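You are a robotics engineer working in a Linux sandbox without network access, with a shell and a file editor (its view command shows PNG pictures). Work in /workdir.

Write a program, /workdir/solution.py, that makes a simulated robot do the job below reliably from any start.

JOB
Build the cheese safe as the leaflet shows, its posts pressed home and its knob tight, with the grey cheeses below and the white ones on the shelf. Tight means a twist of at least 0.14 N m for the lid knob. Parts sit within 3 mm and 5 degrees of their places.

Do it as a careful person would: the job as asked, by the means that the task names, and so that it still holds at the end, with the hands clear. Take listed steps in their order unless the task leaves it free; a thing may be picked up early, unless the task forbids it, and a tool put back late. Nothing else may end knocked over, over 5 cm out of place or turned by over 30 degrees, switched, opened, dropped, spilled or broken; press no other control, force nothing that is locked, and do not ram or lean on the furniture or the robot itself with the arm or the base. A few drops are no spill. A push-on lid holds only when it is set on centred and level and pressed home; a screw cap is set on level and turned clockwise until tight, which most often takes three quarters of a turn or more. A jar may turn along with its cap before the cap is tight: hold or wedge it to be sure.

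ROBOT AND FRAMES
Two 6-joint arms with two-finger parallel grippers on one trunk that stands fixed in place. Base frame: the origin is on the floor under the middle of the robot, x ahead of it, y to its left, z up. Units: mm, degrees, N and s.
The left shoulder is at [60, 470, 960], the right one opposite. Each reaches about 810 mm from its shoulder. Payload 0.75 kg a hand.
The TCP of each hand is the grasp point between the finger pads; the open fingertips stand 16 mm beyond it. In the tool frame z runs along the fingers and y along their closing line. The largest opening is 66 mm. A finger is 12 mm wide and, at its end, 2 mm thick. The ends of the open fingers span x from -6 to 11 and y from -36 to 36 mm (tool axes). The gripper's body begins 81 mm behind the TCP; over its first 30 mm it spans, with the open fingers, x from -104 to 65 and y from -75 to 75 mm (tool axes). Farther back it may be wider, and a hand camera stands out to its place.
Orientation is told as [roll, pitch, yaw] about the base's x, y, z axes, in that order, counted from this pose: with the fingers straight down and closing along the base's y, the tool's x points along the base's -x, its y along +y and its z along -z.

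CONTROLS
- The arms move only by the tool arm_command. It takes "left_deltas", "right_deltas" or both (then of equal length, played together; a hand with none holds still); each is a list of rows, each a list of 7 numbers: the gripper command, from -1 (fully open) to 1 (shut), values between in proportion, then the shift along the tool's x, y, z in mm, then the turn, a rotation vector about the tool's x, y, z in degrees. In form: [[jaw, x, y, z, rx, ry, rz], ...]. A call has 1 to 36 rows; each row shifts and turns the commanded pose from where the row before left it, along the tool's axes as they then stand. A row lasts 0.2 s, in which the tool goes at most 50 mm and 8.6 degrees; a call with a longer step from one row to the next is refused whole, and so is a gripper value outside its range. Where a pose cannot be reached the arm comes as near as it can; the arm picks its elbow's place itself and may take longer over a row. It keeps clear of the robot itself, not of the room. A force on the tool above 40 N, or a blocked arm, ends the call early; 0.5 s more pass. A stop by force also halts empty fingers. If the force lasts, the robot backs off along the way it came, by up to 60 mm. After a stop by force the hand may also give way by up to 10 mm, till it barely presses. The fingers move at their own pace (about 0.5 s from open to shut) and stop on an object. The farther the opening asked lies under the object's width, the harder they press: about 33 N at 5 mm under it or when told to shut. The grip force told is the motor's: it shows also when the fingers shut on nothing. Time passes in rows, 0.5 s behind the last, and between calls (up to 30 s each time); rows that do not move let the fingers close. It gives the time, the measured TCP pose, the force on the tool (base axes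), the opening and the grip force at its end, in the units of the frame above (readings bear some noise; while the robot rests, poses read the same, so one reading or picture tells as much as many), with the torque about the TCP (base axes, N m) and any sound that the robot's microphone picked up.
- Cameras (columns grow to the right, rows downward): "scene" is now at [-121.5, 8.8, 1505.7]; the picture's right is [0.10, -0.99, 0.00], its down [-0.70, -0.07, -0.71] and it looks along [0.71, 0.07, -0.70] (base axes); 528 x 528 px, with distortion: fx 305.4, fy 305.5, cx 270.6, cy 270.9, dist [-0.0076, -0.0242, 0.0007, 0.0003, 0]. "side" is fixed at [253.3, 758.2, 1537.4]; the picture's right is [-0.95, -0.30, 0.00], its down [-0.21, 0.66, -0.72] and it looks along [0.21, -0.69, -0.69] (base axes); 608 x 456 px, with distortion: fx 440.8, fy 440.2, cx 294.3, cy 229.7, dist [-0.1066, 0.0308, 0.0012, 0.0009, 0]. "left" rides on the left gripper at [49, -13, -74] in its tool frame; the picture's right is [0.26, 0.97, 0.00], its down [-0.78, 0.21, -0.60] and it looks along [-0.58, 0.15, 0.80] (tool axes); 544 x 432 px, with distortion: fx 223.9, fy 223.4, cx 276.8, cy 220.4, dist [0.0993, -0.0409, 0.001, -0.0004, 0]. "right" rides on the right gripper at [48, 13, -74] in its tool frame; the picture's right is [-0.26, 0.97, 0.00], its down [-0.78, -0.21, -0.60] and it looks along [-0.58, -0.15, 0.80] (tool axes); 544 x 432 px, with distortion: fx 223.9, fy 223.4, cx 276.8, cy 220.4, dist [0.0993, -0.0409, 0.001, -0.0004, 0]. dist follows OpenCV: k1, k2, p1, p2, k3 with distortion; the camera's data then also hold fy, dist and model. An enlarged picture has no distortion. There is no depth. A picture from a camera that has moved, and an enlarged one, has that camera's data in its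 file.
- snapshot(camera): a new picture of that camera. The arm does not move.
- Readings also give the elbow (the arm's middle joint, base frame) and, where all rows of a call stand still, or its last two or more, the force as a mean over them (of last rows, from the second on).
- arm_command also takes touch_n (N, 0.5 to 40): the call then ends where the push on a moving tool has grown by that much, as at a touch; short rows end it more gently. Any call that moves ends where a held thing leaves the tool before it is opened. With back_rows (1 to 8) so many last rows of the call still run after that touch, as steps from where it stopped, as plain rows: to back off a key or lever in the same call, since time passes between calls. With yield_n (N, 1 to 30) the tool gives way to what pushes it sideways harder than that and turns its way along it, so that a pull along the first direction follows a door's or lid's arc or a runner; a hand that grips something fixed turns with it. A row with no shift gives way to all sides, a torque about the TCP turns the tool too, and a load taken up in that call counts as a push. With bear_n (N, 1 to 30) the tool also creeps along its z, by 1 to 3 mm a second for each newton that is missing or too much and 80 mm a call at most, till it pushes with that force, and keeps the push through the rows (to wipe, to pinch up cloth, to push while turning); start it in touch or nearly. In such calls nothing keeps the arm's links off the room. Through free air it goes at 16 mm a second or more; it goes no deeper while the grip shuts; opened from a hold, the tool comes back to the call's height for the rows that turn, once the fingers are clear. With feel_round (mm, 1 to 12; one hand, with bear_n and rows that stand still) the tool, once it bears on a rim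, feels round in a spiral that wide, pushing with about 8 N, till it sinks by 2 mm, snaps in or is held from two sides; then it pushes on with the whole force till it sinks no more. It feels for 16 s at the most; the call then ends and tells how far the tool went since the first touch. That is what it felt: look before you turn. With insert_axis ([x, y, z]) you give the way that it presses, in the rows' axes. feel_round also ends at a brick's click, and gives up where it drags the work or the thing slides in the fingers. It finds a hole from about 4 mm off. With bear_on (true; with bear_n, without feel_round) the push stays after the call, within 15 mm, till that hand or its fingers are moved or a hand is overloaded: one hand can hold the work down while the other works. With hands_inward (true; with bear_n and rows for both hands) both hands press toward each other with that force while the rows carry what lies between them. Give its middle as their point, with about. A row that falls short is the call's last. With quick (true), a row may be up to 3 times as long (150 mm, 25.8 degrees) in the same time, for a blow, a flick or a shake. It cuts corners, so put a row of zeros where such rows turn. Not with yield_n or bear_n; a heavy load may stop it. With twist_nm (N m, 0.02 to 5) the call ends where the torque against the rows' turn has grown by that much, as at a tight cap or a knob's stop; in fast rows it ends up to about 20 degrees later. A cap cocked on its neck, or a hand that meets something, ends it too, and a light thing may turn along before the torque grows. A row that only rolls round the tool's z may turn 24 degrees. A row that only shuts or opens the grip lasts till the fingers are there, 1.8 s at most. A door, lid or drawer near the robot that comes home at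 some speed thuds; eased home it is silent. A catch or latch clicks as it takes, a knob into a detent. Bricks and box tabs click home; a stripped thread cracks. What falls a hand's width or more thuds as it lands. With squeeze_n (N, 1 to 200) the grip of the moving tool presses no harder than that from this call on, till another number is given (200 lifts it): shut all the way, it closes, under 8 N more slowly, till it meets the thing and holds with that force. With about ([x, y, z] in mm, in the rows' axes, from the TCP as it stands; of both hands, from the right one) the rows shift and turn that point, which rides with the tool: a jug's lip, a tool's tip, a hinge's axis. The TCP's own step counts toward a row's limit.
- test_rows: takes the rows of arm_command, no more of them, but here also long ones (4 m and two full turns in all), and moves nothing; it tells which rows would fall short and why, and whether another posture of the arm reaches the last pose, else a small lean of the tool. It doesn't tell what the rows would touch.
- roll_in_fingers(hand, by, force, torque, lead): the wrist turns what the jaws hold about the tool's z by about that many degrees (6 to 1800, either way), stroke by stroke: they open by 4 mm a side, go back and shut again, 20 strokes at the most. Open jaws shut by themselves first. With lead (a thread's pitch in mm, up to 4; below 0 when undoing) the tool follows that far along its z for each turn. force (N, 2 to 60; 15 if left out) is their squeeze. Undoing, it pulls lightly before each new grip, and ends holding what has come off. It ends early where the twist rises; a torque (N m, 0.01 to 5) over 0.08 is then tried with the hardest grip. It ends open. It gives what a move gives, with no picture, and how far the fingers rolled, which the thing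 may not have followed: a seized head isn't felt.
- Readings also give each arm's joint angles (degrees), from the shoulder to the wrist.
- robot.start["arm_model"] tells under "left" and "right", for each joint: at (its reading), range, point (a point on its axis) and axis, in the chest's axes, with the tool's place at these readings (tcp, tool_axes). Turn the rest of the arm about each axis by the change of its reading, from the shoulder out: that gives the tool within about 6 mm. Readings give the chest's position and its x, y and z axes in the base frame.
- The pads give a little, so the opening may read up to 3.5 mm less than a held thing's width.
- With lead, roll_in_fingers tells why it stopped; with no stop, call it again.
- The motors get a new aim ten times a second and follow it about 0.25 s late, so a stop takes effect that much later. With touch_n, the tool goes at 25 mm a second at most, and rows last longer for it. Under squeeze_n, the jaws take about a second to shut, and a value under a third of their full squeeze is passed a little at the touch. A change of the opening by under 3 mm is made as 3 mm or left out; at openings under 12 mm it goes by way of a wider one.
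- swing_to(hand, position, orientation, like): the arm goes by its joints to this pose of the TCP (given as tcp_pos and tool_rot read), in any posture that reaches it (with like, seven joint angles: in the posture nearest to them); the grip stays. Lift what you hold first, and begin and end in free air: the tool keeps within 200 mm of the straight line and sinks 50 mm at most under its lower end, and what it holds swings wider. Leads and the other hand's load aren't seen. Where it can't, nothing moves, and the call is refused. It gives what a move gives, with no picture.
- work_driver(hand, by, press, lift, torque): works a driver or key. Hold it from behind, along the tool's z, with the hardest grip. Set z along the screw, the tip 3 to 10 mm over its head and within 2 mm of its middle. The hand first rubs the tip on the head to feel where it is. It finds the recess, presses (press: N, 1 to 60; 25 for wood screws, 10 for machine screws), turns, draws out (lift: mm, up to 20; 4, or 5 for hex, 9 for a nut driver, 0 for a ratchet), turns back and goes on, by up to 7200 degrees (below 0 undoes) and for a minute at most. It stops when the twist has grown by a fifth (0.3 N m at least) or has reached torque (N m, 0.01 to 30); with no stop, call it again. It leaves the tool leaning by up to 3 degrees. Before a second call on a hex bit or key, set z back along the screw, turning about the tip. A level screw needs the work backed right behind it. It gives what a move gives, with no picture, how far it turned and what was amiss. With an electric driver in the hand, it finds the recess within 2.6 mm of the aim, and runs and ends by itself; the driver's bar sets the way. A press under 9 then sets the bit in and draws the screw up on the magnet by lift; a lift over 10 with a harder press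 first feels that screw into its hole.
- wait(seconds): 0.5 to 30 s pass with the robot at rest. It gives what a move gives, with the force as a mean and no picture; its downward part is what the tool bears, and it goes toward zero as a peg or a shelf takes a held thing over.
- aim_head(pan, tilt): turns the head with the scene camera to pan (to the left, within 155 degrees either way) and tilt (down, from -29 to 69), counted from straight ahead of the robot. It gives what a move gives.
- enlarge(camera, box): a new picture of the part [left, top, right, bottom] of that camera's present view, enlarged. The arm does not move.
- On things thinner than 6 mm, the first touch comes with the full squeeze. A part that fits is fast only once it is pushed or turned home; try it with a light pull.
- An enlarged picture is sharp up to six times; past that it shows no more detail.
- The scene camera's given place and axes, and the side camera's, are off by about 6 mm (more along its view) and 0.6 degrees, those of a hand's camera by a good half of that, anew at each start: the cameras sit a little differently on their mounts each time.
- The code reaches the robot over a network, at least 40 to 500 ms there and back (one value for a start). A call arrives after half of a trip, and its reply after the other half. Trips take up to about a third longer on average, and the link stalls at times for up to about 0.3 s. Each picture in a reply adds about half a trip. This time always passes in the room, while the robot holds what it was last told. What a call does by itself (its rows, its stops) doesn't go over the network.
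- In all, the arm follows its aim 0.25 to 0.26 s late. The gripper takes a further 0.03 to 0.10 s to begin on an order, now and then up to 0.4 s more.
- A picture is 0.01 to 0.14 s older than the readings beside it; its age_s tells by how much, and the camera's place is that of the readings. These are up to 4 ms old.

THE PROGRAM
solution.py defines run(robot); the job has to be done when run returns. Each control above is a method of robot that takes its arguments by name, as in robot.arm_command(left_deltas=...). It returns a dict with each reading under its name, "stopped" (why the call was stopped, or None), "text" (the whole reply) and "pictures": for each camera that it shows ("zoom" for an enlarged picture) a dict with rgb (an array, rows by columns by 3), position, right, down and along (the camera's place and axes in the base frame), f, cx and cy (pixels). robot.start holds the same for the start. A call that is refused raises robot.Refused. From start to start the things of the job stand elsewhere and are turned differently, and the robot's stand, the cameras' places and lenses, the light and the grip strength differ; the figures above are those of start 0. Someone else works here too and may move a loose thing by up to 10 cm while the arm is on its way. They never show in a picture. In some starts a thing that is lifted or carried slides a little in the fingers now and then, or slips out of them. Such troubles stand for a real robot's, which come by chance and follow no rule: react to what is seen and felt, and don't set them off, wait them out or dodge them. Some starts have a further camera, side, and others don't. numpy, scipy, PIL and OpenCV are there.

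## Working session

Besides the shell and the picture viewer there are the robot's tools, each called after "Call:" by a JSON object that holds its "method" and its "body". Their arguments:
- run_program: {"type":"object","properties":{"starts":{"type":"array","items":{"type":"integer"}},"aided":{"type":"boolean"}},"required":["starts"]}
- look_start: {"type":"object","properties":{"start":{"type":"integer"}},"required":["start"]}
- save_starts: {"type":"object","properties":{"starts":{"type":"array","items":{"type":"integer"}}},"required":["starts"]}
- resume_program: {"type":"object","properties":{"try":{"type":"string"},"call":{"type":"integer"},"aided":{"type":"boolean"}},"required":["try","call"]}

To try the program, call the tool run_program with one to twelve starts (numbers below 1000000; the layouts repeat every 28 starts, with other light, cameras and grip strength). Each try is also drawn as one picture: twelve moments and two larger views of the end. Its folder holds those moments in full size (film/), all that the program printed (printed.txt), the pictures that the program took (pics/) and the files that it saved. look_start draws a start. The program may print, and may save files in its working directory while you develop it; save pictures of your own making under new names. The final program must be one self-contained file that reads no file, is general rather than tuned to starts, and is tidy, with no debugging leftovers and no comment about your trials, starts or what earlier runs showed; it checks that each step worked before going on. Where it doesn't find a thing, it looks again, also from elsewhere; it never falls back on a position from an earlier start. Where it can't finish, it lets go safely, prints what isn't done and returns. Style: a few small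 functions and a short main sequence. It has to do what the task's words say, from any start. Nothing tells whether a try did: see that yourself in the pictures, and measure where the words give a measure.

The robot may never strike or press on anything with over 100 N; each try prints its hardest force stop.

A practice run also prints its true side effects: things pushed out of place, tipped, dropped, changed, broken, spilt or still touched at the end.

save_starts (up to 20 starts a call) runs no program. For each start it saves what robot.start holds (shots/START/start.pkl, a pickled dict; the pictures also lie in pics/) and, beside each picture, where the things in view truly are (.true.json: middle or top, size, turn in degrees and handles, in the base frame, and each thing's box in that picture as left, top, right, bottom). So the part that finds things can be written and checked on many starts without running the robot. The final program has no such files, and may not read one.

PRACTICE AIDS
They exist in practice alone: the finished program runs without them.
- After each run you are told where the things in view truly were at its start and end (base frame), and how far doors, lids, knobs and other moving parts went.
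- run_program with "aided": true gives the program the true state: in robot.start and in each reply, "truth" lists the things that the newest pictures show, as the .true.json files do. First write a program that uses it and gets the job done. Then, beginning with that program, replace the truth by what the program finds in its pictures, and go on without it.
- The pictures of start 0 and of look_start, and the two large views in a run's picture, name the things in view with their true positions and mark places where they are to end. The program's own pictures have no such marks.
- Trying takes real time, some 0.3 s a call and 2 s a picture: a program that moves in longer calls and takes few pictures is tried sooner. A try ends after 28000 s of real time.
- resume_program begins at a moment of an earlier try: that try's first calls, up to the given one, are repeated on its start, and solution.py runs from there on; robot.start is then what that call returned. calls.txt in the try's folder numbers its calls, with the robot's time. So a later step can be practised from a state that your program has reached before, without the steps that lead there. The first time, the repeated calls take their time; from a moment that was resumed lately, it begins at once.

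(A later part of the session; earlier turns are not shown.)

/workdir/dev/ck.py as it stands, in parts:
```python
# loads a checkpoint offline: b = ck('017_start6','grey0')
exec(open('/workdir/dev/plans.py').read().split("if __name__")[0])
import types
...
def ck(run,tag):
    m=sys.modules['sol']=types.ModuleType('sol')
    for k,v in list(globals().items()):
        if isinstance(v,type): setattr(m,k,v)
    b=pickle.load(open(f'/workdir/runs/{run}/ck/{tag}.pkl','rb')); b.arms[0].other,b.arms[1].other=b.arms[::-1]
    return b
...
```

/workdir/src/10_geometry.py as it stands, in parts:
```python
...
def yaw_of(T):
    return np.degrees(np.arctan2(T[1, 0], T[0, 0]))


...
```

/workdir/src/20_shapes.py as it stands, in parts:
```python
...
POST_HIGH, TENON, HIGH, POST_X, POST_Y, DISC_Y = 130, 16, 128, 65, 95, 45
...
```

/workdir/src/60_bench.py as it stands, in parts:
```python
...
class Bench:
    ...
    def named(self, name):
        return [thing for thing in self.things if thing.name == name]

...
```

View /tmp/m.png

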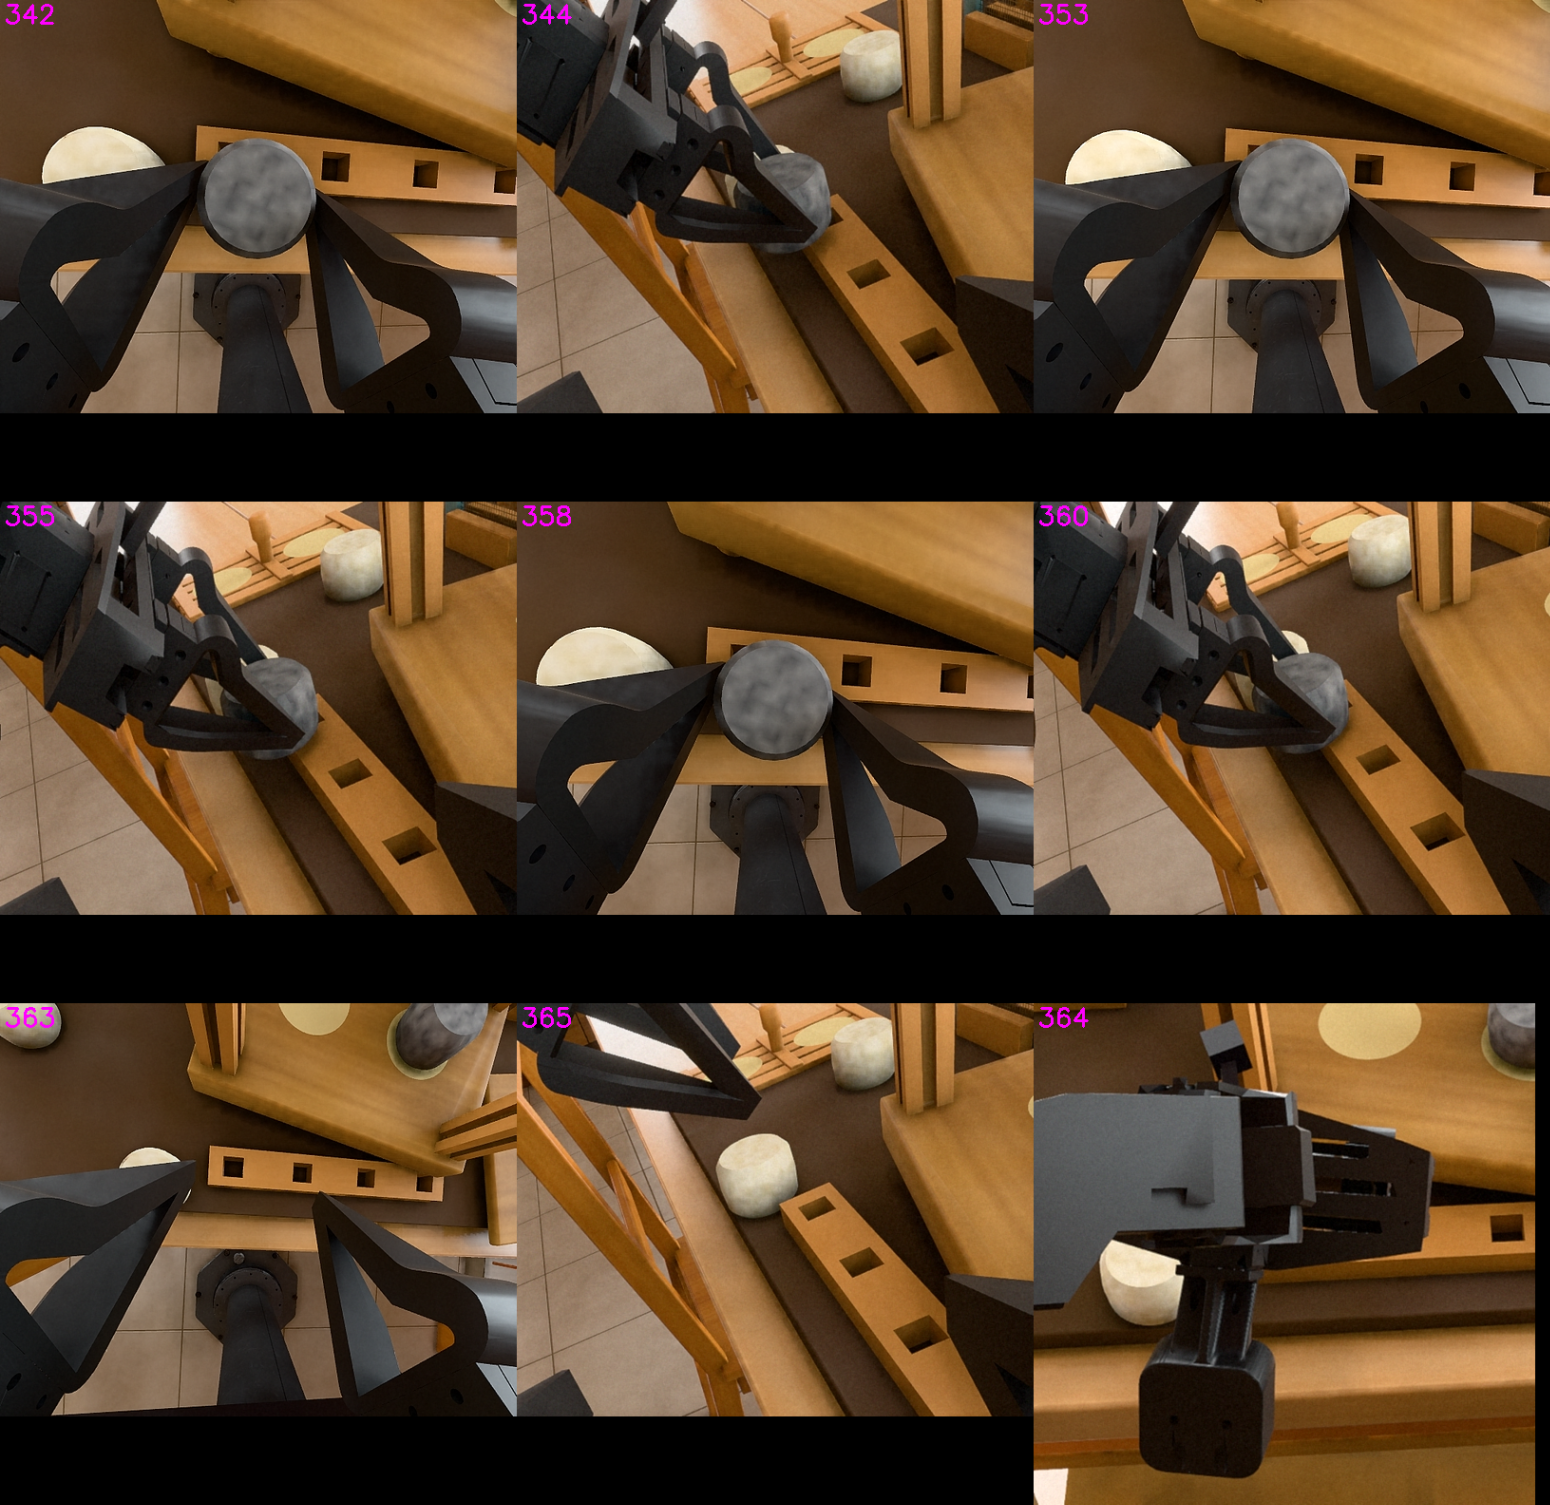

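```bash
cd /workdir && cat dev/exp.py; cat dev/debug.py; cat mk.sh; sed -n '/^class Belief/,/^class /p' src/30_vision.py src/10_geometry.py; sed -n '/^class Body/,/^class /p' src/*.py | head -70
```

```text
RESUME, STOP = None, 99
def run(robot):
    bench = begin(robot, RESUME and '/workdir/runs/%s/ck/%s.pkl' % RESUME)
    try:
        for k, (what, step, *details) in enumerate(steps(bench)):
            if RESUME and k <= RESUME[1]: continue
            log('STEP', k, what)
            try:
                persist(bench, step, *details)
            except Trouble as trouble:
                print(f'Not done: {what} ({trouble})'[:90]); log('GAVE UP', what)
                break
            report(bench); save(bench, k)
            if k == STOP: break
        clear_hands(bench); bench.panorama(); truth(*NAMES.values()); log('END', len(TROUBLES), 'troubles')
    except Exception as e:
        log('CRASH', traceback.format_exc()); print(repr(e)[:80])

# ================================================================ dev only
import pickle, time, os, warnings, traceback
warnings.filterwarnings('ignore')
np.set_printoptions(precision=2, suppress=True, linewidth=220)
LOG = []
NAMES = {'cheese safe base':'base','corner post':'post','end panel':'end panel','long panel':'long panel','slatted shelf':'shelf','grey goat cheese':'grey cheese','white goat cheese':'white cheese','cheese safe lid':'lid','lid knob':'knob'}
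class Spy:
    Refused = None
    def __init__(s, robot):
        s.r, s.start, s.n, s.truth, s.last, s.Refused, s.pics = robot, robot.start, 0, robot.start.get('truth'), robot.start, robot.Refused, 0
    def __getattr__(s, k):
        if k.startswith('__') or k == 'r': raise AttributeError(k)
        def call(**a):
            s.n += 1
            r = getattr(s.r, k)(**a)
            if r.get('truth'): s.truth = r['truth']
            if 'clock' in r: s.last = r
            if k == 'enlarge': s.pics += 1
            extra = [l for l in r['text'].split('\n') if k != 'enlarge' and not l.startswith(('clock', 'left_', 'right_', 'chest', 'head pan', 'truth', 'left joints', 'right joints', 'taken'))]
            if extra or r.get('stopped'): log('TEXT', k, r.get('stopped'), [e[:200] for e in extra], repr(r.get('heard')))
            return r
        return call
    def __getstate__(s): return dict(n=s.n, truth=s.truth, last={k: v for k, v in s.last.items() if k != 'pictures'}, pics=s.pics)
SPY = None
def log(*a):
    with open('log.txt', 'a') as f: print('%4d %6.1f' % (SPY.n, SPY.last['clock']) if SPY else '', *a, file=f)
def overlay(fit, view):
    s = 2
    im = cv2.resize(view.rgb[..., ::-1].copy(), None, fx=s, fy=s, interpolation=cv2.INTER_CUBIC) if getattr(view, 'im', None) is None else view.im
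    for m, h in fit.met.items():
        if m.view is view:
            for p, ok in zip(view.project(carry(m.body.pose, m.own))[0], h):
                cv2.circle(im, tuple(int(x) for x in np.clip((p + .5) * s - .5, -999, 9999) * 16), 20, (255, 0, 0) if ok else (0, 0, 255), -1, cv2.LINE_AA, 4)
    view.im = im
    os.makedirs('ov', exist_ok=True)
    cv2.imwrite('ov/%04d.jpg' % view.n, im, [1, 80])
_view = View.__init__
def view_init(s, *a): _view(s, *a); s.n = SPY.n if SPY else 0
View.__init__ = view_init
_polish = Fit.polish
def polish(s, *a, **k):
    _polish(s, *a, **k)
    if len(s.free) == 1 and s.free[0].parent is None and s.free[0].shape: return s
    per = ' '.join('%s:%d/%.2f' % (b.name[:5], *s.count(b)) for b in s.seen if s.count(b)[0])
    sh = s.shift.reshape(-1, 6)
    big = ' '.join('%s(%.1f,%.1f)' % (b.name[:5], np.linalg.norm(x[:3]), np.linalg.norm(x[3:])) for b, x in zip(s.free, sh) if np.abs(x * (1, 1, 1, 2, 2, 2)).max() > .5)
    log('  fit', [v.name[0] + '%d' % v.f for v in s.views], per, '|', big, '| chi %.0f' % (s.shift @ np.linalg.solve(s.prior, s.shift) if len(sh) else 0))
    for v in s.views: overlay(s, v)
    return s
Fit.polish = polish
def force(s): return np.array(SPY.last[s.name + '_ft_force'])
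def logged(name):
    fn = getattr(Arm, name)
    def wrapper(s, goal, *a, **k):
        fn(s, goal, *a, **k)
        h, T = s.hand.pose, goal[-1] if name == 'follow' else goal
        log('  move' if name == 'follow' else '  inch', s.name[0], len(goal) if name == 'follow' else 0, 'at', h[:3, 3].round(1), 'err', h[:3, 3] - T[:3, 3], step_of(h @ inverse(T))[3:], 'F', force(s), 'op', s.opening, *[np.round(x, 1) for x in (*a, *k.values()) if np.any(x)])
    setattr(Arm, name, wrapper)
logged('follow'); logged('inch')
_swing = Arm.swing
def swing(s, command):
    out = _swing(s, command)
    if out is None: log('REFUSED swing')
    return out
Arm.swing = swing
_settle = Arm.settle
def settle(s, *a, **k):
    n = SPY.n; out = _settle(s, *a, **k); log('  settled %.2f' % out, SPY.n - n, 'trim', s.trim[1:, :3].round(2).tolist()); return out
Arm.settle = settle
def true_pose(t):
    c, n = t['centre'], NAMES.get(t['name']); z0, z1 = t['foot_top_z']
    return n, {'base': spin(t['yaw'] + 90, (*c[:2], z1)), 'post': spin(t['yaw'], (*c[:2], z1 - 130)), 'end panel': pose((c[0] + 6.7, c[1], z0), (0, -1.9, 0)), 'long panel': spin(t['yaw'] + 90, (*c[:2], z0)),
            'shelf': spin(t['yaw'], (*c[:2], z0)), 'lid': spin(t['yaw'] + 90, (*c[:2], z0))}.get(n, spin(0, (*c[:2], z0)))
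def report(bench, tag=''):
    log('STATE', tag, 'offs', *[a.offsets for a in bench.arms], 'cam', *[step_of(inverse(a.mount) @ a.camera.local) for a in bench.arms], 'eye', step_of(bench.eye.local), 'table', bench.table.at[2].round(1), 'shift', *[a.shift[:3, 3] for a in bench.arms])
def register():
    import sys, types
    m = sys.modules['sol'] = types.ModuleType('sol')
    for k, v in list(globals().items()):
        if isinstance(v, type) and v.__module__ in (__name__, 'sol', 'builtins') and k[0].isupper(): v.__module__ = 'sol'; setattr(m, k, v)
def save(bench, tag):
    os.makedirs('ck', exist_ok=True); pickle.dump(bench, open('ck/%s.pkl' % tag, 'wb')); log('CHECKPOINT', tag, 'call', SPY.n)
def begin(robot, ck=None):
    global SPY
    SPY = Spy(robot); register()
    if ck is None: return Bench(SPY)
    bench = pickle.load(open(ck, 'rb'))
    SPY.n = bench.robot.__dict__['n']; bench.robot = SPY
    for a in bench.arms: a.robot, a.shift = SPY, getattr(a, 'shift', np.eye(4))
    for a in bench.arms: a.read(robot.start if 'left_joint angles' in robot.start else SPY.wait(seconds=.5))
    for t in bench.things: t.shape = SHAPES[t.name]
    bench.lost = dict(bench.lost)
    if isinstance(bench.mounted, list): bench.mounted, bench.misses = dict(enumerate(bench.mounted)), []
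    bench.arms[0].other, bench.arms[1].other = bench.arms[::-1]
    return bench
_match = Bench.match
def match(s, views, seen, *a):
    out = _match(s, views, seen, *a)
    os.makedirs('views', exist_ok=True)
    for v in views:
        bodies = s.things + [p for a in s.arms for p in (a.hand, *a.fingers)]
        pickle.dump(dict(name=v.name, rgb=cv2.imencode('.jpg', v.rgb[..., ::-1], [1, 97])[1], f=v.f, cx=v.axis[0], cy=v.axis[1], T=v.pose, bodies=[(b.name, b.pose, b.parent.name) for b in bodies], truth=SPY.truth), open('views/%04d.pkl' % v.n, 'wb'))
    return out
Bench.match = match
def truth(*names): log('TRUTH', [(NAMES[t['name']], *t['centre'], t['tilt'], t['yaw']) for t in SPY.truth or [] if NAMES.get(t['name']) in names])
def traced(name, after=None):
    fn = globals()[name]
    def wrapper(*a, **k):
        log('>', name); t = time.time()
        out = fn(*a, **k)
        if after: after(out, *a)
        return out
    globals()[name] = wrapper
def rel(plan): return step_of(inverse(plan.place.pose) @ plan.thing.pose)
def told(p, *a):
    T, U = p.thing.pose @ p.pick, p.place.pose @ p.grip
    log('PLAN', p.thing.name, p.arm.name, 'final' if p.final else 'RELAY', 'cost %.1f' % p.cost, 'grip', p.grip[:3, 3], 'tilt %.0f' % (180 - lean_of(T)), 'roll', 180 * int(T[2, 0] > 0), 'head', *['%.0f' % np.degrees(np.arctan2(X[1, 2], X[0, 2])) for X in (T, U)], 'spare', *['%.0f' % p.arm.chain.spare(X) for X in (T, U)], 'slide %.0f' % p.slide)
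traced('choose', told)
for _n in ('line_up', 'sink', 'set_on_stud', 'centre'): traced(_n, lambda out, *a: (log('REL', out, a[2:], rel(a[1])), near_truth(a[1])))
def near_truth(plan):
    c = carry(plan.thing.pose, plan.thing.shape.bounds.mean(0)); ts = [t for t in SPY.truth or [] if NAMES.get(t['name']) == plan.thing.name]; tb = [t for t in SPY.truth or [] if NAMES.get(t['name']) == 'base']
    if ts and tb:
        t = min(ts, key=lambda t: np.linalg.norm(t['centre'] - c)); B = plan.place.line()[-2].pose
        log('   TRUE in base', carry(inverse(true_pose(tb[0])[1]), t['centre']).round(1), 'tilt', t['tilt'], 'yaw', wrap(t['yaw'] - tb[0]['yaw'], 90), '| believed', carry(inverse(B), c).round(1), '| base', tb[0]['centre'], tb[0]['yaw'], B[:3, 3].round(1))
traced('leave', lambda out, bench, plan: (log('LEFT', plan.thing.name, rel(plan), 'sits', sits(plan.thing, plan.place, 2)), near_truth(plan)))
for _n in ('grasp', 'press_home', 'put_in', 'withdraw', 'put_back', 'centre_lid'): traced(_n)
traced('look_at_lid', lambda out, bench, arm: log('LID', step_of(inverse(bench.base.pose) @ bench.named('lid')[0].pose), [(t['centre'], t['yaw']) for t in SPY.truth or [] if NAMES.get(t['name']) in ('base', 'lid')]))
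traced('find', lambda T, bench, view, name, *a: log('FOUND', name, None if T is None else (T[:3, 3].round(), round(yaw_of(T)), round(lean_of(T))), [t['centre'] for t in SPY.truth or [] if NAMES.get(t['name']) == name]))
_panorama = Bench.panorama
def panorama(bench):
    v = _panorama(bench); os.makedirs('pano', exist_ok=True)
    if SPY.truth: SPY.snapshot(camera='scene')
    pickle.dump(dict(name='scene', rgb=cv2.imencode('.png', v.rgb[..., ::-1])[1], f=v.f, cx=v.axis[0], cy=v.axis[1], T=v.pose, truth=SPY.truth, bodies=[(b.name, b.pose, b.parent.name) for b in bench.things]), open('pano/%04d.pkl' % v.n, 'wb'))
    return v
Bench.panorama = panorama
def trouble_init(s, *a):
    Exception.__init__(s, *a); log('TROUBLE', *a, '@', '<'.join(f.name for f in traceback.extract_stack()[-2:-9:-1] if f.name not in ('wrapper', 'follow', 'run', 'persist', '<module>'))); TROUBLES.append(1)
TROUBLES = []
Trouble.__init__ = trouble_init
_tight = is_tight
def is_tight(twists):
    if len(twists) != is_tight.n: is_tight.n = len(twists); log('TWIST', twists[-1])
    return _tight(twists)
is_tight.n = 0
#!/bin/bash
# mk.sh [appendix files]: builds solution.py
cd /workdir; cat src/*.py "$@" > solution.py; python3 -c "exec(open('solution.py').read())"
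class Belief:
    """The joint uncertainty of all poses: what a picture tells of some bodies corrects the others too."""

    def __init__(self):
        self.bodies, self.cover = [], np.zeros((0, 0))

    def rows(self, body):
        if body not in self.bodies:
            self.bodies.append(body)
            self.cover = np.pad(self.cover, (0, 6))
        return 6 * self.bodies.index(body) + np.arange(6)

    def doubt(self, body, spread, keep=1., frame=None):
        """Keeps that share of the body's error, and adds a new one, along and about the axes of the frame."""
        rows, T = self.rows(body), np.eye(4) if frame is None else inverse(body.pose) @ frame
        root = np.kron(np.eye(2), T[:3, :3])
        root[:3, 3:] = np.radians(np.cross(T[:3, 3], T[:3, :3].T).T)
        self.cover[rows] *= keep
        self.cover[:, rows] *= keep
        self.cover[np.ix_(rows, rows)] += (root * np.square(spread)) @ root.T

    def rates(self, bodies):
        out = np.zeros((6 * len(bodies), len(self.cover)))
        for k, body in enumerate(bodies):
            out[6 * k:6 * k + 6, self.rows(body)] = body.rates()
        return out

    def learn(self, fit):
        fit.undo()
        gain = np.linalg.solve(fit.prior, self.rates(fit.free) @ self.cover).T
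        for body, step in zip(self.bodies, (gain @ fit.shift).reshape(-1, 6)):
            body.nudge(step)
        self.cover = self.cover - gain @ (fit.prior - fit.cover) @ gain.T
        self.cover = (self.cover + self.cover.T) / 2


class Fit:
class Body:
    """A thing or a frame whose pose counts from its parent's."""

    def __init__(self, name, shape=None, local=np.eye(4), parent=None):
        self.name, self.shape, self.local, self.parent = name, shape, local, parent

    @property
    def pose(self):
        return self.local if self.parent is None else self.parent.pose @ self.local

    @property
    def at(self):
        return self.pose[:3, 3]

    @property
    def centre(self):
        return carry(self.pose, self.shape.middle)

    def line(self):
        """The body and all that it rides on."""
        return [self] + (self.parent.line() if self.parent else [])

    def put(self, T, parent):
        self.local, self.parent = inverse(parent.pose) @ T, parent

    def rates(self):
        """Its shift and turn, in its own axes, for a step in each of its six unknowns."""
        return np.eye(6)

    def nudge(self, step):
        self.local = self.local @ pose(step[:3], step[3:])

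# ---------------------------------------------------------------- the kit and the gripper

POST_HIGH, TENON, HIGH, POST_X, POST_Y, DISC_Y = 130, 16, 128, 65, 95, 45
BASE_HIGH, FOOT, LEDGE_HIGH, SHELF_THICK, LID_UNDER, LID_TOP, STUD = 42, 14, 68.6, 4.6, 8, 16.6, 10
CORNERS = box((POST_X, -POST_X), (POST_Y, -POST_Y), [0])
STAND, ROW = ((-16, 16), (-110, 110), (0, TENON)), (-90, -30, 30, 90)
STUD_BLOCK = lathe((3.5, LID_TOP), (3.5, 26))


def base_shape():
    holes = [corner + 7.3 * np.array([[1, 1, 0], [-1, 1, 0], [-1, -1, 0], [1, -1, 0]]) for corner in CORNERS]
    return Shape(soft=[rounded((-85, 85), (-115, 115), (-25, 0), 3)],
                 drawn=holes + [ring(28, 0, y=y) for y in (-DISC_Y, DISC_Y)],
                 solids=[((-85, 85), (-115, 115), (-BASE_HIGH, 0), 0)])


def post_blocks():
    horn = np.vstack([box((3.5, 12), (3.5, 12), (0, POST_HIGH - 6)), box((6, 12), (6, 12), [POST_HIGH])])
    return [carry(spin(yaw), horn) for yaw in (0, 90, 180, 270)] + [box((-6, 6), (-6, 6), (0, POST_HIGH - .2))]


def post_shape():
    tenon = (-7, 7), (-7, 7), (-TENON, 0)
    return Shape(sharp=post_blocks() + [box(*tenon)], solids=[((-12, 12), (-12, 12), (0, POST_HIGH), 0), (*tenon, 0)])


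def row_shape():
    return Shape(sharp=[block + (0, y, TENON) for block, y in product(post_blocks(), ROW)] + [box(*STAND)],
                 solids=[(*STAND[:2], (0, TENON + POST_HIGH), 0)])


def panel_shape(half, *ledges):
    inner = half - 17
    stile = np.vstack([box((-3, 3), (inner, half - 3), (0, HIGH)), box((-3, 3), (inner, half), (3, HIGH - 3))])
    rails = [box((-3, 3), (-inner, inner), zs) for zs in ((0, 17), (HIGH - 17, HIGH))]
    return Shape(sharp=[stile, stile * (1, -1, 1)] + rails + [box(*ledge) for ledge in ledges],
                 plain=[box((-.3, .3), (-inner, inner), (17, HIGH - 17))],
                 solids=[(*ranges, 0) for ranges in (((-3, 3), (-half, half), (0, HIGH)), *ledges)])
```

```bash
cd /workdir && cat dev/ck.py; ls runs/*/ck/0.pkl | wc -l; cat > dev/holders.py <<'E'
import sys,glob,pickle; sys.path.insert(0,'/workdir/dev')
from ck import *
rows=[]
for f in sorted(glob.glob('/workdir/runs/*/ck/0.pkl')):
    run=f.split('/')[3]
    try: b=ck(run,0)
    except Exception as e: print(run,repr(e)[:60]); continue
    st=b.named('stand')[0]; ps=b.named('post')
    m=np.mean([p.at for p in ps],0)-(0,0,TENON)
    d=ps[-1].at-ps[0].at
    racks=[min(np.linalg.norm((r.at-p.at)[:2]) for p in b.things if 'panel' in p.name) for r in b.named('rack')]
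    rows.append((st.at-m)); print(run,(st.at-m).round(1),'yaw %.1f %.1f'%(yaw_of(st.pose),np.degrees(np.arctan2(-d[0],d[1]))),m.round(1),np.round(racks))
print(np.std(rows,0))
E
python3 dev/holders.py 2>&1 | tail -60
```

```text
# loads a checkpoint offline: b = ck('017_start6','grey0')
exec(open('/workdir/dev/plans.py').read().split("if __name__")[0])
import types
class Spy:
    pass
def log(*a): pass
def ck(run,tag):
    m=sys.modules['sol']=types.ModuleType('sol')
    for k,v in list(globals().items()):
        if isinstance(v,type): setattr(m,k,v)
    b=pickle.load(open(f'/workdir/runs/{run}/ck/{tag}.pkl','rb')); b.arms[0].other,b.arms[1].other=b.arms[::-1]
    return b
def loadview(run,n):
    d=pickle.load(open(f'/workdir/runs/{run}/views/{n:04d}.pkl','rb'))
    d['rgb']=cv2.imdecode(d['rgb'],1)[...,::-1].copy()
    v=View(d,Camera(d['name'],d,d['T'],None)); sh={**SHAPES,'hand':GRIPPER}
    return v,[Body(nm,sh[nm],T) for nm,T,p in d['bodies'] if nm in sh],[p for nm,T,p in d['bodies'] if nm in sh]
66
023_start46 [1.3 6.5 0. ] yaw -0.5 -0.0 [407.7 134.1 785.3] [ 9. 10.  7.  8.]
023_start47 [ 0.3 -8.7  0. ] yaw -0.4 -0.6 [402.7 130.7 782.7] [ 9. 12. 13.  9.]
023_start48 [-3.5  2.2  0. ] yaw -0.2 -0.1 [407.5  31.7 782.8] [ 1.  8.  5. 13.]
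023_start50 [-4.6  3.   0. ] yaw 0.5 -0.1 [400.  -71.5 786.3] [ 6. 13.  5. 13.]
023_start54 [ 5. -2.  0.] yaw 0.1 0.1 [406.9  31.9 782.4] [5. 5. 5. 3.]
024_start57 [ 3. -1.  0.] yaw -0.1 -0.6 [402.3 130.6 784.4] [3. 2. 5. 6.]
024_start59 [-3.8  0.9  0. ] yaw 0.5 -0.3 [408.5  28.2 784.3] [ 8.  5. 11.  3.]
024_start61 [-1.6 -4.9  0. ] yaw -0.9 -0.6 [404.6  22.2 782.6] [ 8.  7. 11. 10.]
024_start62 [-2.6  1.6  0. ] yaw 0.1 0.2 [408.9 -15.5 785.4] [ 2.  6. 10.  2.]
024_start66 [-0.8  2.9  0. ] yaw -1.1 -0.7 [409.1  32.7 784.5] [ 5.  5. 12.  8.]
024_start74 [ 1.  -2.3  0. ] yaw 0.6 0.4 [409.  132.3 786.1] [4. 4. 6. 5.]
024_start75 [-3.  -0.7  0. ] yaw -0.3 -0.5 [405.3 133.6 784.1] [ 4.  1. 10.  1.]
024_start76 [-1.5 -0.3  0. ] yaw -0.3 -0.1 [402.   26.4 784.9] [ 2.  4.  8. 10.]
024_start78 [-3.4 -2.3  0. ] yaw -0.3 -0.5 [405.2 -76.6 783.1] [ 7.  5.  2. 13.]
024_start82 [ 3.1 -4.7  0. ] yaw 0.0 -0.0 [404.3  30.3 784. ] [8. 5. 7. 8.]
026_start100 [4.3 2.  0. ] yaw 0.1 -0.2 [408.  -24.8 783. ] [6. 3. 5. 4.]
026_start102 [1.3 0.4 0. ] yaw 0.5 0.0 [408.2 133.3 780.7] [1. 3. 3. 3.]
026_start103 [-1.6 -1.5  0. ] yaw -0.6 -0.6 [416.8 129.4 784.4] [ 6.  5. 12. 11.]
026_start106 [-5.8  7.4  0. ] yaw 0.0 1.0 [407.8 -64.3 785.2] [ 4. 14. 20.  5.]
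026_start110 [-3.7 -5.7  0. ] yaw -0.4 -0.1 [403.9  31.1 785.6] [13. 12.  9.  8.]
026_start84 [-7.3  4.8  0. ] yaw -0.0 -0.1 [408.2  81.5 782.5] [10.  8. 17.  6.]
026_start85 [-3.1 -0.5  0. ] yaw -0.3 -0.6 [405.4 128.6 783.9] [ 7.  6. 12.  1.]
026_start89 [-7.7  1.1  0. ] yaw 0.3 -0.8 [403.5  26.2 784.4] [ 7. 15. 20. 13.]
026_start90 [-2.1  2.4  0. ] yaw -0.7 -0.0 [405.7 -18.5 783.6] [ 1. 10. 15.  7.]
026_start96 [-5.2  6.1  0. ] yaw 0.3 0.5 [396.8  84.7 782.9] [ 5. 12. 19. 12.]
028_start112 [-5.8  2.1  0. ] yaw 0.2 -0.1 [404.1  80.3 785. ] [ 6.  6. 15. 14.]
028_start113 [ 3.3 -8.5  0. ] yaw -0.3 -0.3 [402.8 127.1 784.6] [ 8. 11.  7. 15.]
028_start115 [-6.6  4.1  0. ] yaw 0.7 0.0 [410.2  29.6 784. ] [12.  9. 14.  8.]
028_start117 [-4.3  4.   0. ] yaw -0.1 -0.4 [404.5  26.8 784.3] [ 9.  9. 12. 13.]
028_start118 [3.8 4.  0. ] yaw -0.2 -0.1 [407.7 -22.1 782.4] [5. 7. 9. 5.]
028_start130 [ 1.  -9.8  0. ] yaw -0.1 -0.1 [406.7 128.8 781.8] [11. 13. 14. 13.]
028_start131 [-5.7  3.9  0. ] yaw 0.4 -0.3 [402.4 135.4 783.4] [10. 10. 16.  8.]
028_start132 [2.  5.6 0. ] yaw 0.2 0.2 [403.   29.7 783.6] [ 8.  7.  6. 10.]
028_start134 [-1.2 -1.3  0. ] yaw 0.0 -0.2 [406.8 -76.9 783.7] [ 7.  2.  9. 13.]
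028_start138 [ 3.3 -2.5  0. ] yaw 0.3 0.1 [405.   33.8 784.9] [6. 6. 5. 4.]
032_start140 [ 5.9 -2.6  0. ] yaw -0.1 -0.0 [407.   80.8 782.2] [ 5.  7.  4. 12.]
032_start141 [-2.5  7.9  0. ] yaw -0.3 0.3 [406.3 138.1 784. ] [ 8. 11. 10. 16.]
032_start145 [-5.5  2.   0. ] yaw 0.0 -0.6 [402.5  26.9 782.2] [11.  8. 11. 12.]
032_start146 [-4.4  1.7 -0. ] yaw -0.6 -0.2 [404.6 -19.9 785. ] [ 4. 13.  7. 11.]
032_start147 [6.9 3.4 0. ] yaw -0.3 -1.0 [413.3  19.4 784.3] [10. 15.  8.  3.]
032_start151 [-2.9  0.   0. ] yaw -0.2 -0.3 [403.8  27.9 784.2] [ 5.  6.  2. 10.]
032_start152 [0.5 0.6 0. ] yaw 0.3 -0.1 [409.4  80.9 782.9] [2. 3. 5. 6.]
032_start158 [-2.1  1.5  0. ] yaw 0.9 0.1 [409.2 133.7 783.1] [ 4.  8.  3. 10.]
032_start159 [-7.2 -5.1  0. ] yaw 0.1 0.1 [404.9 133.8 785.8] [13. 14.  9. 11.]
032_start162 [-4.1  5.   0. ] yaw -0.3 0.3 [406.5 -72.3 785.5] [ 4. 11.  7.  4.]
038_start226 [ 4.5 -4.9  0. ] yaw -0.4 -0.5 [409.8  26.2 783.8] [7. 8. 8. 5.]
038_start251 [-2.1  0.8  0. ] yaw -0.2 -0.4 [406.   27.5 784.8] [ 5.  5. 10. 11.]
038_start254 [-1.2  0.3  0. ] yaw 0.3 -0.3 [405.4  26.5 783.9] [5. 2. 2. 8.]
038_start257 [-5.1  8.9  0. ] yaw 0.6 -0.9 [408.5  27.6 783.5] [15. 13. 17. 11.]
038_start260 [-3.3 -1.   0. ] yaw -0.0 -0.3 [404.8  31.3 783.7] [ 6.  7. 12. 12.]
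038_start263 [-1.1  0.4  0. ] yaw 0.1 -0.0 [411.2  27.6 784.8] [ 2.  5.  8. 10.]
038_start266 [-2.8  5.4  0. ] yaw 0.7 -0.1 [415.6  83.3 783.9] [ 6.  8. 13. 11.]
038_start269 [-8.8  2.5  0. ] yaw 0.4 0.3 [407.3  30.6 784. ] [10. 14. 16.  5.]
038_start272 [-0.4 -4.3  0. ] yaw -0.2 -0.1 [401.6  27.1 784.2] [ 5.  6.  9. 10.]
038_start279 [-5.6  1.7  0. ] yaw -0.6 -0.2 [407.7  30.5 784.4] [ 9.  5. 17. 13.]
039_start251 [-2.2 -0.   0. ] yaw -0.2 -0.3 [406.   28.3 784.7] [ 5.  4. 10.  1.]
039_start257 [-2.   8.7  0. ] yaw 0.5 -0.6 [405.1  27.6 783.7] [13. 13. 14. 11.]
039_start266 [-2.4  4.6  0. ] yaw 0.6 -0.1 [414.5  84.  783.9] [ 6.  7. 12. 10.]
039_start272 [ 0.2 -2.8  0. ] yaw 0.0 -0.1 [401.2  25.8 784.4] [4. 8. 5. 4.]
[3.51 3.99 0.  ]
```

```bash
cd /workdir && sed -n '/^class Fit/,$p' src/30_vision.py | head -110; cat dev/ed.py; grep -n "bench.table\b" src/*.py | grep -n "parent"; cat dev/sim.py | head -70
```

```text
class Fit:
    """Moves bodies, as far as the belief allows, till the seen ones' lines lie on the views' edges."""

    def __init__(self, views, seen, bodies, belief):
        self.views, self.seen, self.bodies = views, seen, bodies
        self.mark()
        moving = {body for m in self.marks for body in set(m.body.line()) ^ set(m.view.line())}
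        self.free = [body for body in belief.bodies if body in moving]
        self.start = [body.local for body in self.free]
        rates = belief.rates(self.free)
        self.prior = rates @ belief.cover @ rates.T + 1e-5 * np.eye(len(rates))
        self.cover, self.shift, self.met = self.prior, np.zeros(len(self.prior)), {}
        self.random = np.random.default_rng(0)

    def mark(self):
        marks = [Marks(view, body, self.bodies) for view in self.views for body in self.seen if view.may_show(body)]
        self.marks = [m for m in marks if len(m.own) > 3]

    def move_to(self, shift):
        self.shift = shift
        for body, start, step in zip(self.free, self.start, shift.reshape(-1, 6)):
            body.local = start @ pose(step[:3], step[3:])

    def search(self, tries=2000):
        """Finds the rough poses: a cloud of guesses along the six least known ways is drawn together."""
        if not self.marks:
            return self
        linear = [[part[::1 + len(m.own) // 70] for part in m.linear(self.free)] for m in self.marks]
        root = np.linalg.cholesky(self.prior)
        flow = np.concatenate([rates for *_, rates in linear]) @ root
        power, ways = np.linalg.eigh(np.einsum('nij,nik->jk', flow, flow) / len(flow))
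        power, ways = power[-6:], root @ ways[:, -6:]
        cloud = self.random.normal(size=(tries, 6)) * self.random.uniform(.5, 1.5, (tries, 1))
        cloud[0] = 0
        for k, reach in enumerate([r for r in (12, 8, 5) if r < np.sqrt(power.sum()) / 2] + [3, 3, 2, 2]):
            score = -(cloud ** 2).sum(1) / 6
            for m, (pixels, normals, rates) in zip(self.marks, linear):
                at = np.float32(rates @ ways) @ np.float32(cloud.T) + np.float32(pixels[:, :, None])
                score += m.view.nearness(reach, normals, at).sum(0)
            best = cloud[np.argsort(-score)[:tries // 60]]
            jitter = self.random.uniform(.3, 1.5, (tries, 1)) / np.sqrt(power / (.6 * reach) ** 2 + 2 + k)
            cloud = best[self.random.integers(len(best), size=tries)] + jitter * self.random.normal(size=cloud.shape)
            cloud[:len(best)] = best
        self.move_to(ways @ best[0])
        self.mark()
        return self

    def polish(self, reaches=(5, 3, 2, 1.3)):
        """Settles the poses on the edges, and notes how well each body's lines are met."""
        weight = np.linalg.inv(self.prior)
        for reach in reaches if self.marks else ():
            found, span = [], int(2.5 * reach) + 2
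            for m in self.marks:
                pixels, normals, rates = m.linear(self.free)
                found.append((np.einsum('ni,nij->nj', normals, rates), *m.view.crossings(pixels, normals, span)))
            rates, offsets, strength = (np.vstack(part) for part in zip(*found))
            step = np.zeros(len(weight))
            for _ in range(6):
                miss = offsets - (rates @ step)[:, None]
                likely = strength * np.exp(-(miss / reach) ** 2 / 2)
                share = likely / (.08 + likely.sum(1, keepdims=True))
                firm = rates.T @ (rates * share.sum(1)[:, None]) / 4 + weight
                step += np.linalg.solve(firm, rates.T @ (share * miss).sum(1) / 4 - weight @ (self.shift + step))
            self.cover = np.linalg.inv(firm)
            self.move_to(self.shift + step)
            hits = np.split(likely.max(1) > .12, np.cumsum([len(m.own) for m in self.marks])[:-1])
            self.met = dict(zip(self.marks, hits))
        return self

    def count(self, body=None, view=None):
        """How many marks of a body or a view there are, and what share of them lies on an edge."""
        hits = [h for m, h in self.met.items() if body in (None, m.body) and view in (None, m.view)]
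        total = sum(map(len, hits))
        return total, sum(h.sum() for h in hits) / max(total, 1)

    def shows(self, body, least):
        """Whether that share of the body's lines is met, and some of those along each of its axes."""
        count, share = self.count(body)
        if count < 8 or share < least:
            return False
        hits, axes = np.hstack([(h, np.abs(m.ways).argmax(1)) for m, h in self.met.items() if m.body is body])
        return all(hits[axes == k].mean() > .15 for k in range(3) if (axes == k).sum() > max(20, count / 8))

    def undo(self):
        for body, start in zip(self.free, self.start):
            body.local = start

def sub(f,a,b,c=1):
    f='/workdir/'+f; s=open(f).read(); assert a in s,(f,a); open(f,'w').write(s.replace(a,b) if c==0 else s.replace(a,b,c))
def span(f,a,b,new):
    f='/workdir/'+f; s=open(f).read(); i=s.index(a); j=s.index(b,i+1) if b else len(s); open(f,'w').write(s[:i]+new+s[j:])
13:src/80_skills.py:178:        begun = [thing for thing in spare if thing.parent is not bench.table]
# kinematic dry run of the whole job: python3 dev/sim.py layouts...
exec(open('/workdir/dev/ck.py').read())
import traceback
STAT={}
def note(k,v): STAT[k]=min(STAT.get(k,1e9),v)
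def drive(commands,**how):
    for arm,goals in commands.items():
        room=B.room(arm.load,arm.other.parts)
        for T in goals:
            note('spare',arm.chain.spare(T)); arm.stand_at(T); arm.command=T
            note('lim',min((arm.q-LIMITS[:,0]).min(),(LIMITS[:,1]-arm.q).min()))
            if TRAVEL[0]:
                note('hand',room.clearance(arm.chain,arm.q,max(arm.jaw,arm.opening)))
                if arm.load: note('load',min(room.gap(carry(arm.load.pose,p)) for p in arm.load.shape.skins()))
        arm.heard+='snap'
        if arm.jaw>0: arm.opening=arm.jaw
        elif not arm.load: arm.opening=WIDTH[0]
        arm.twist=.3 if STAT.get('n',0)>30 else 0; STAT['n']=STAT.get('n',0)+1
TRAVEL=[0];WIDTH=[0]
Arm.lag=lambda s,q,w:0*q
Arm.swing=lambda s,*a,**k:None
Bench.look=lambda *a,**k:None
Bench.match=lambda s,v,seen,*a,**k:seen
Bench.view=lambda *a,**k:None
_t=Bench.travel
def travel(s,*a):
    TRAVEL[0]=1
    try: _t(s,*a)
    finally: TRAVEL[0]=0
Bench.travel=travel
_g=grasp
def grasp(b,p):
    WIDTH[0]=p.kind.width-1; OUT.append('%s%s%s/%.0f'%(p.arm.name[0],'' if p.final else '>',('g%.0f'%p.grip[1,3] if 'panel' in p.thing.name else ''),p.cost)); PL.append(p); _g(b,p)
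def trouble_init(s,*a):
    Exception.__init__(s,*a); OUT.append('!'+a[0][-14:]+'@'+'<'.join(f.name for f in traceback.extract_stack()[-3:-6:-1]))
Trouble.__init__=trouble_init
_hp=handy_pose
def handy_pose(b,h):
    T=_hp(b,h); OUT.append('[%.0f,%.0f,%.0f]'%(*(T-h)[:2,3],yaw_of(T))); return T
def relocate(b,t,h): OUT.append("reloc")
_w=Bench.watch
def watch(s,arm,*a):
    _w(s,arm,*a)
    if s.watcher is None: OUT.append('nowatch')
Bench.watch=watch
def dry(st,first=1,last=99,jig=0):
    global B,OUT,PL
    B=fake(st); OUT=[];PL=[]; t=time.time(); r=np.random.default_rng(st)
    off=pose(r.normal(size=3)*jig*(1,1,.5))
    B.table.local=off@B.table.local
    for a in B.arms: a.command=a.hand.pose; a.twist=0
    for k,(what,step,*d) in enumerate(steps(B)):
        if k==0 or k>last: continue
        if k<first:
            if step is mount:
                th=[x for x in B.named(d[0].name) if x not in B.mounted.values()][0]; th.local,th.parent=d[0].local,d[0].parent; B.mounted[d[0]]=th; th.local=d[0].local
            else: B.base.put(handy_pose(B,d[0]),B.table)
            continue
        STAT.clear(); OUT.append('| %d'%k)
        try: persist(B,step,*d,tries=3)
        except Trouble: OUT.append('GAVEUP'); break
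        OUT+=['%s=%.0f'%(n,STAT[n]) for n,lim in (('spare',10),('lim',4),('hand',5),('load',5)) if STAT.get(n,99)<lim]
    print(st,"y0",round(B.base.at[1]),off[:3,3].round(),' '.join(OUT),'%.0fs'%(time.time()-t),flush=True)
if __name__=='__main__':
    first,last,jig=map(int,sys.argv[1].split(','))
    for st in sys.argv[2:]: dry(int(st),first,last,jig)
```

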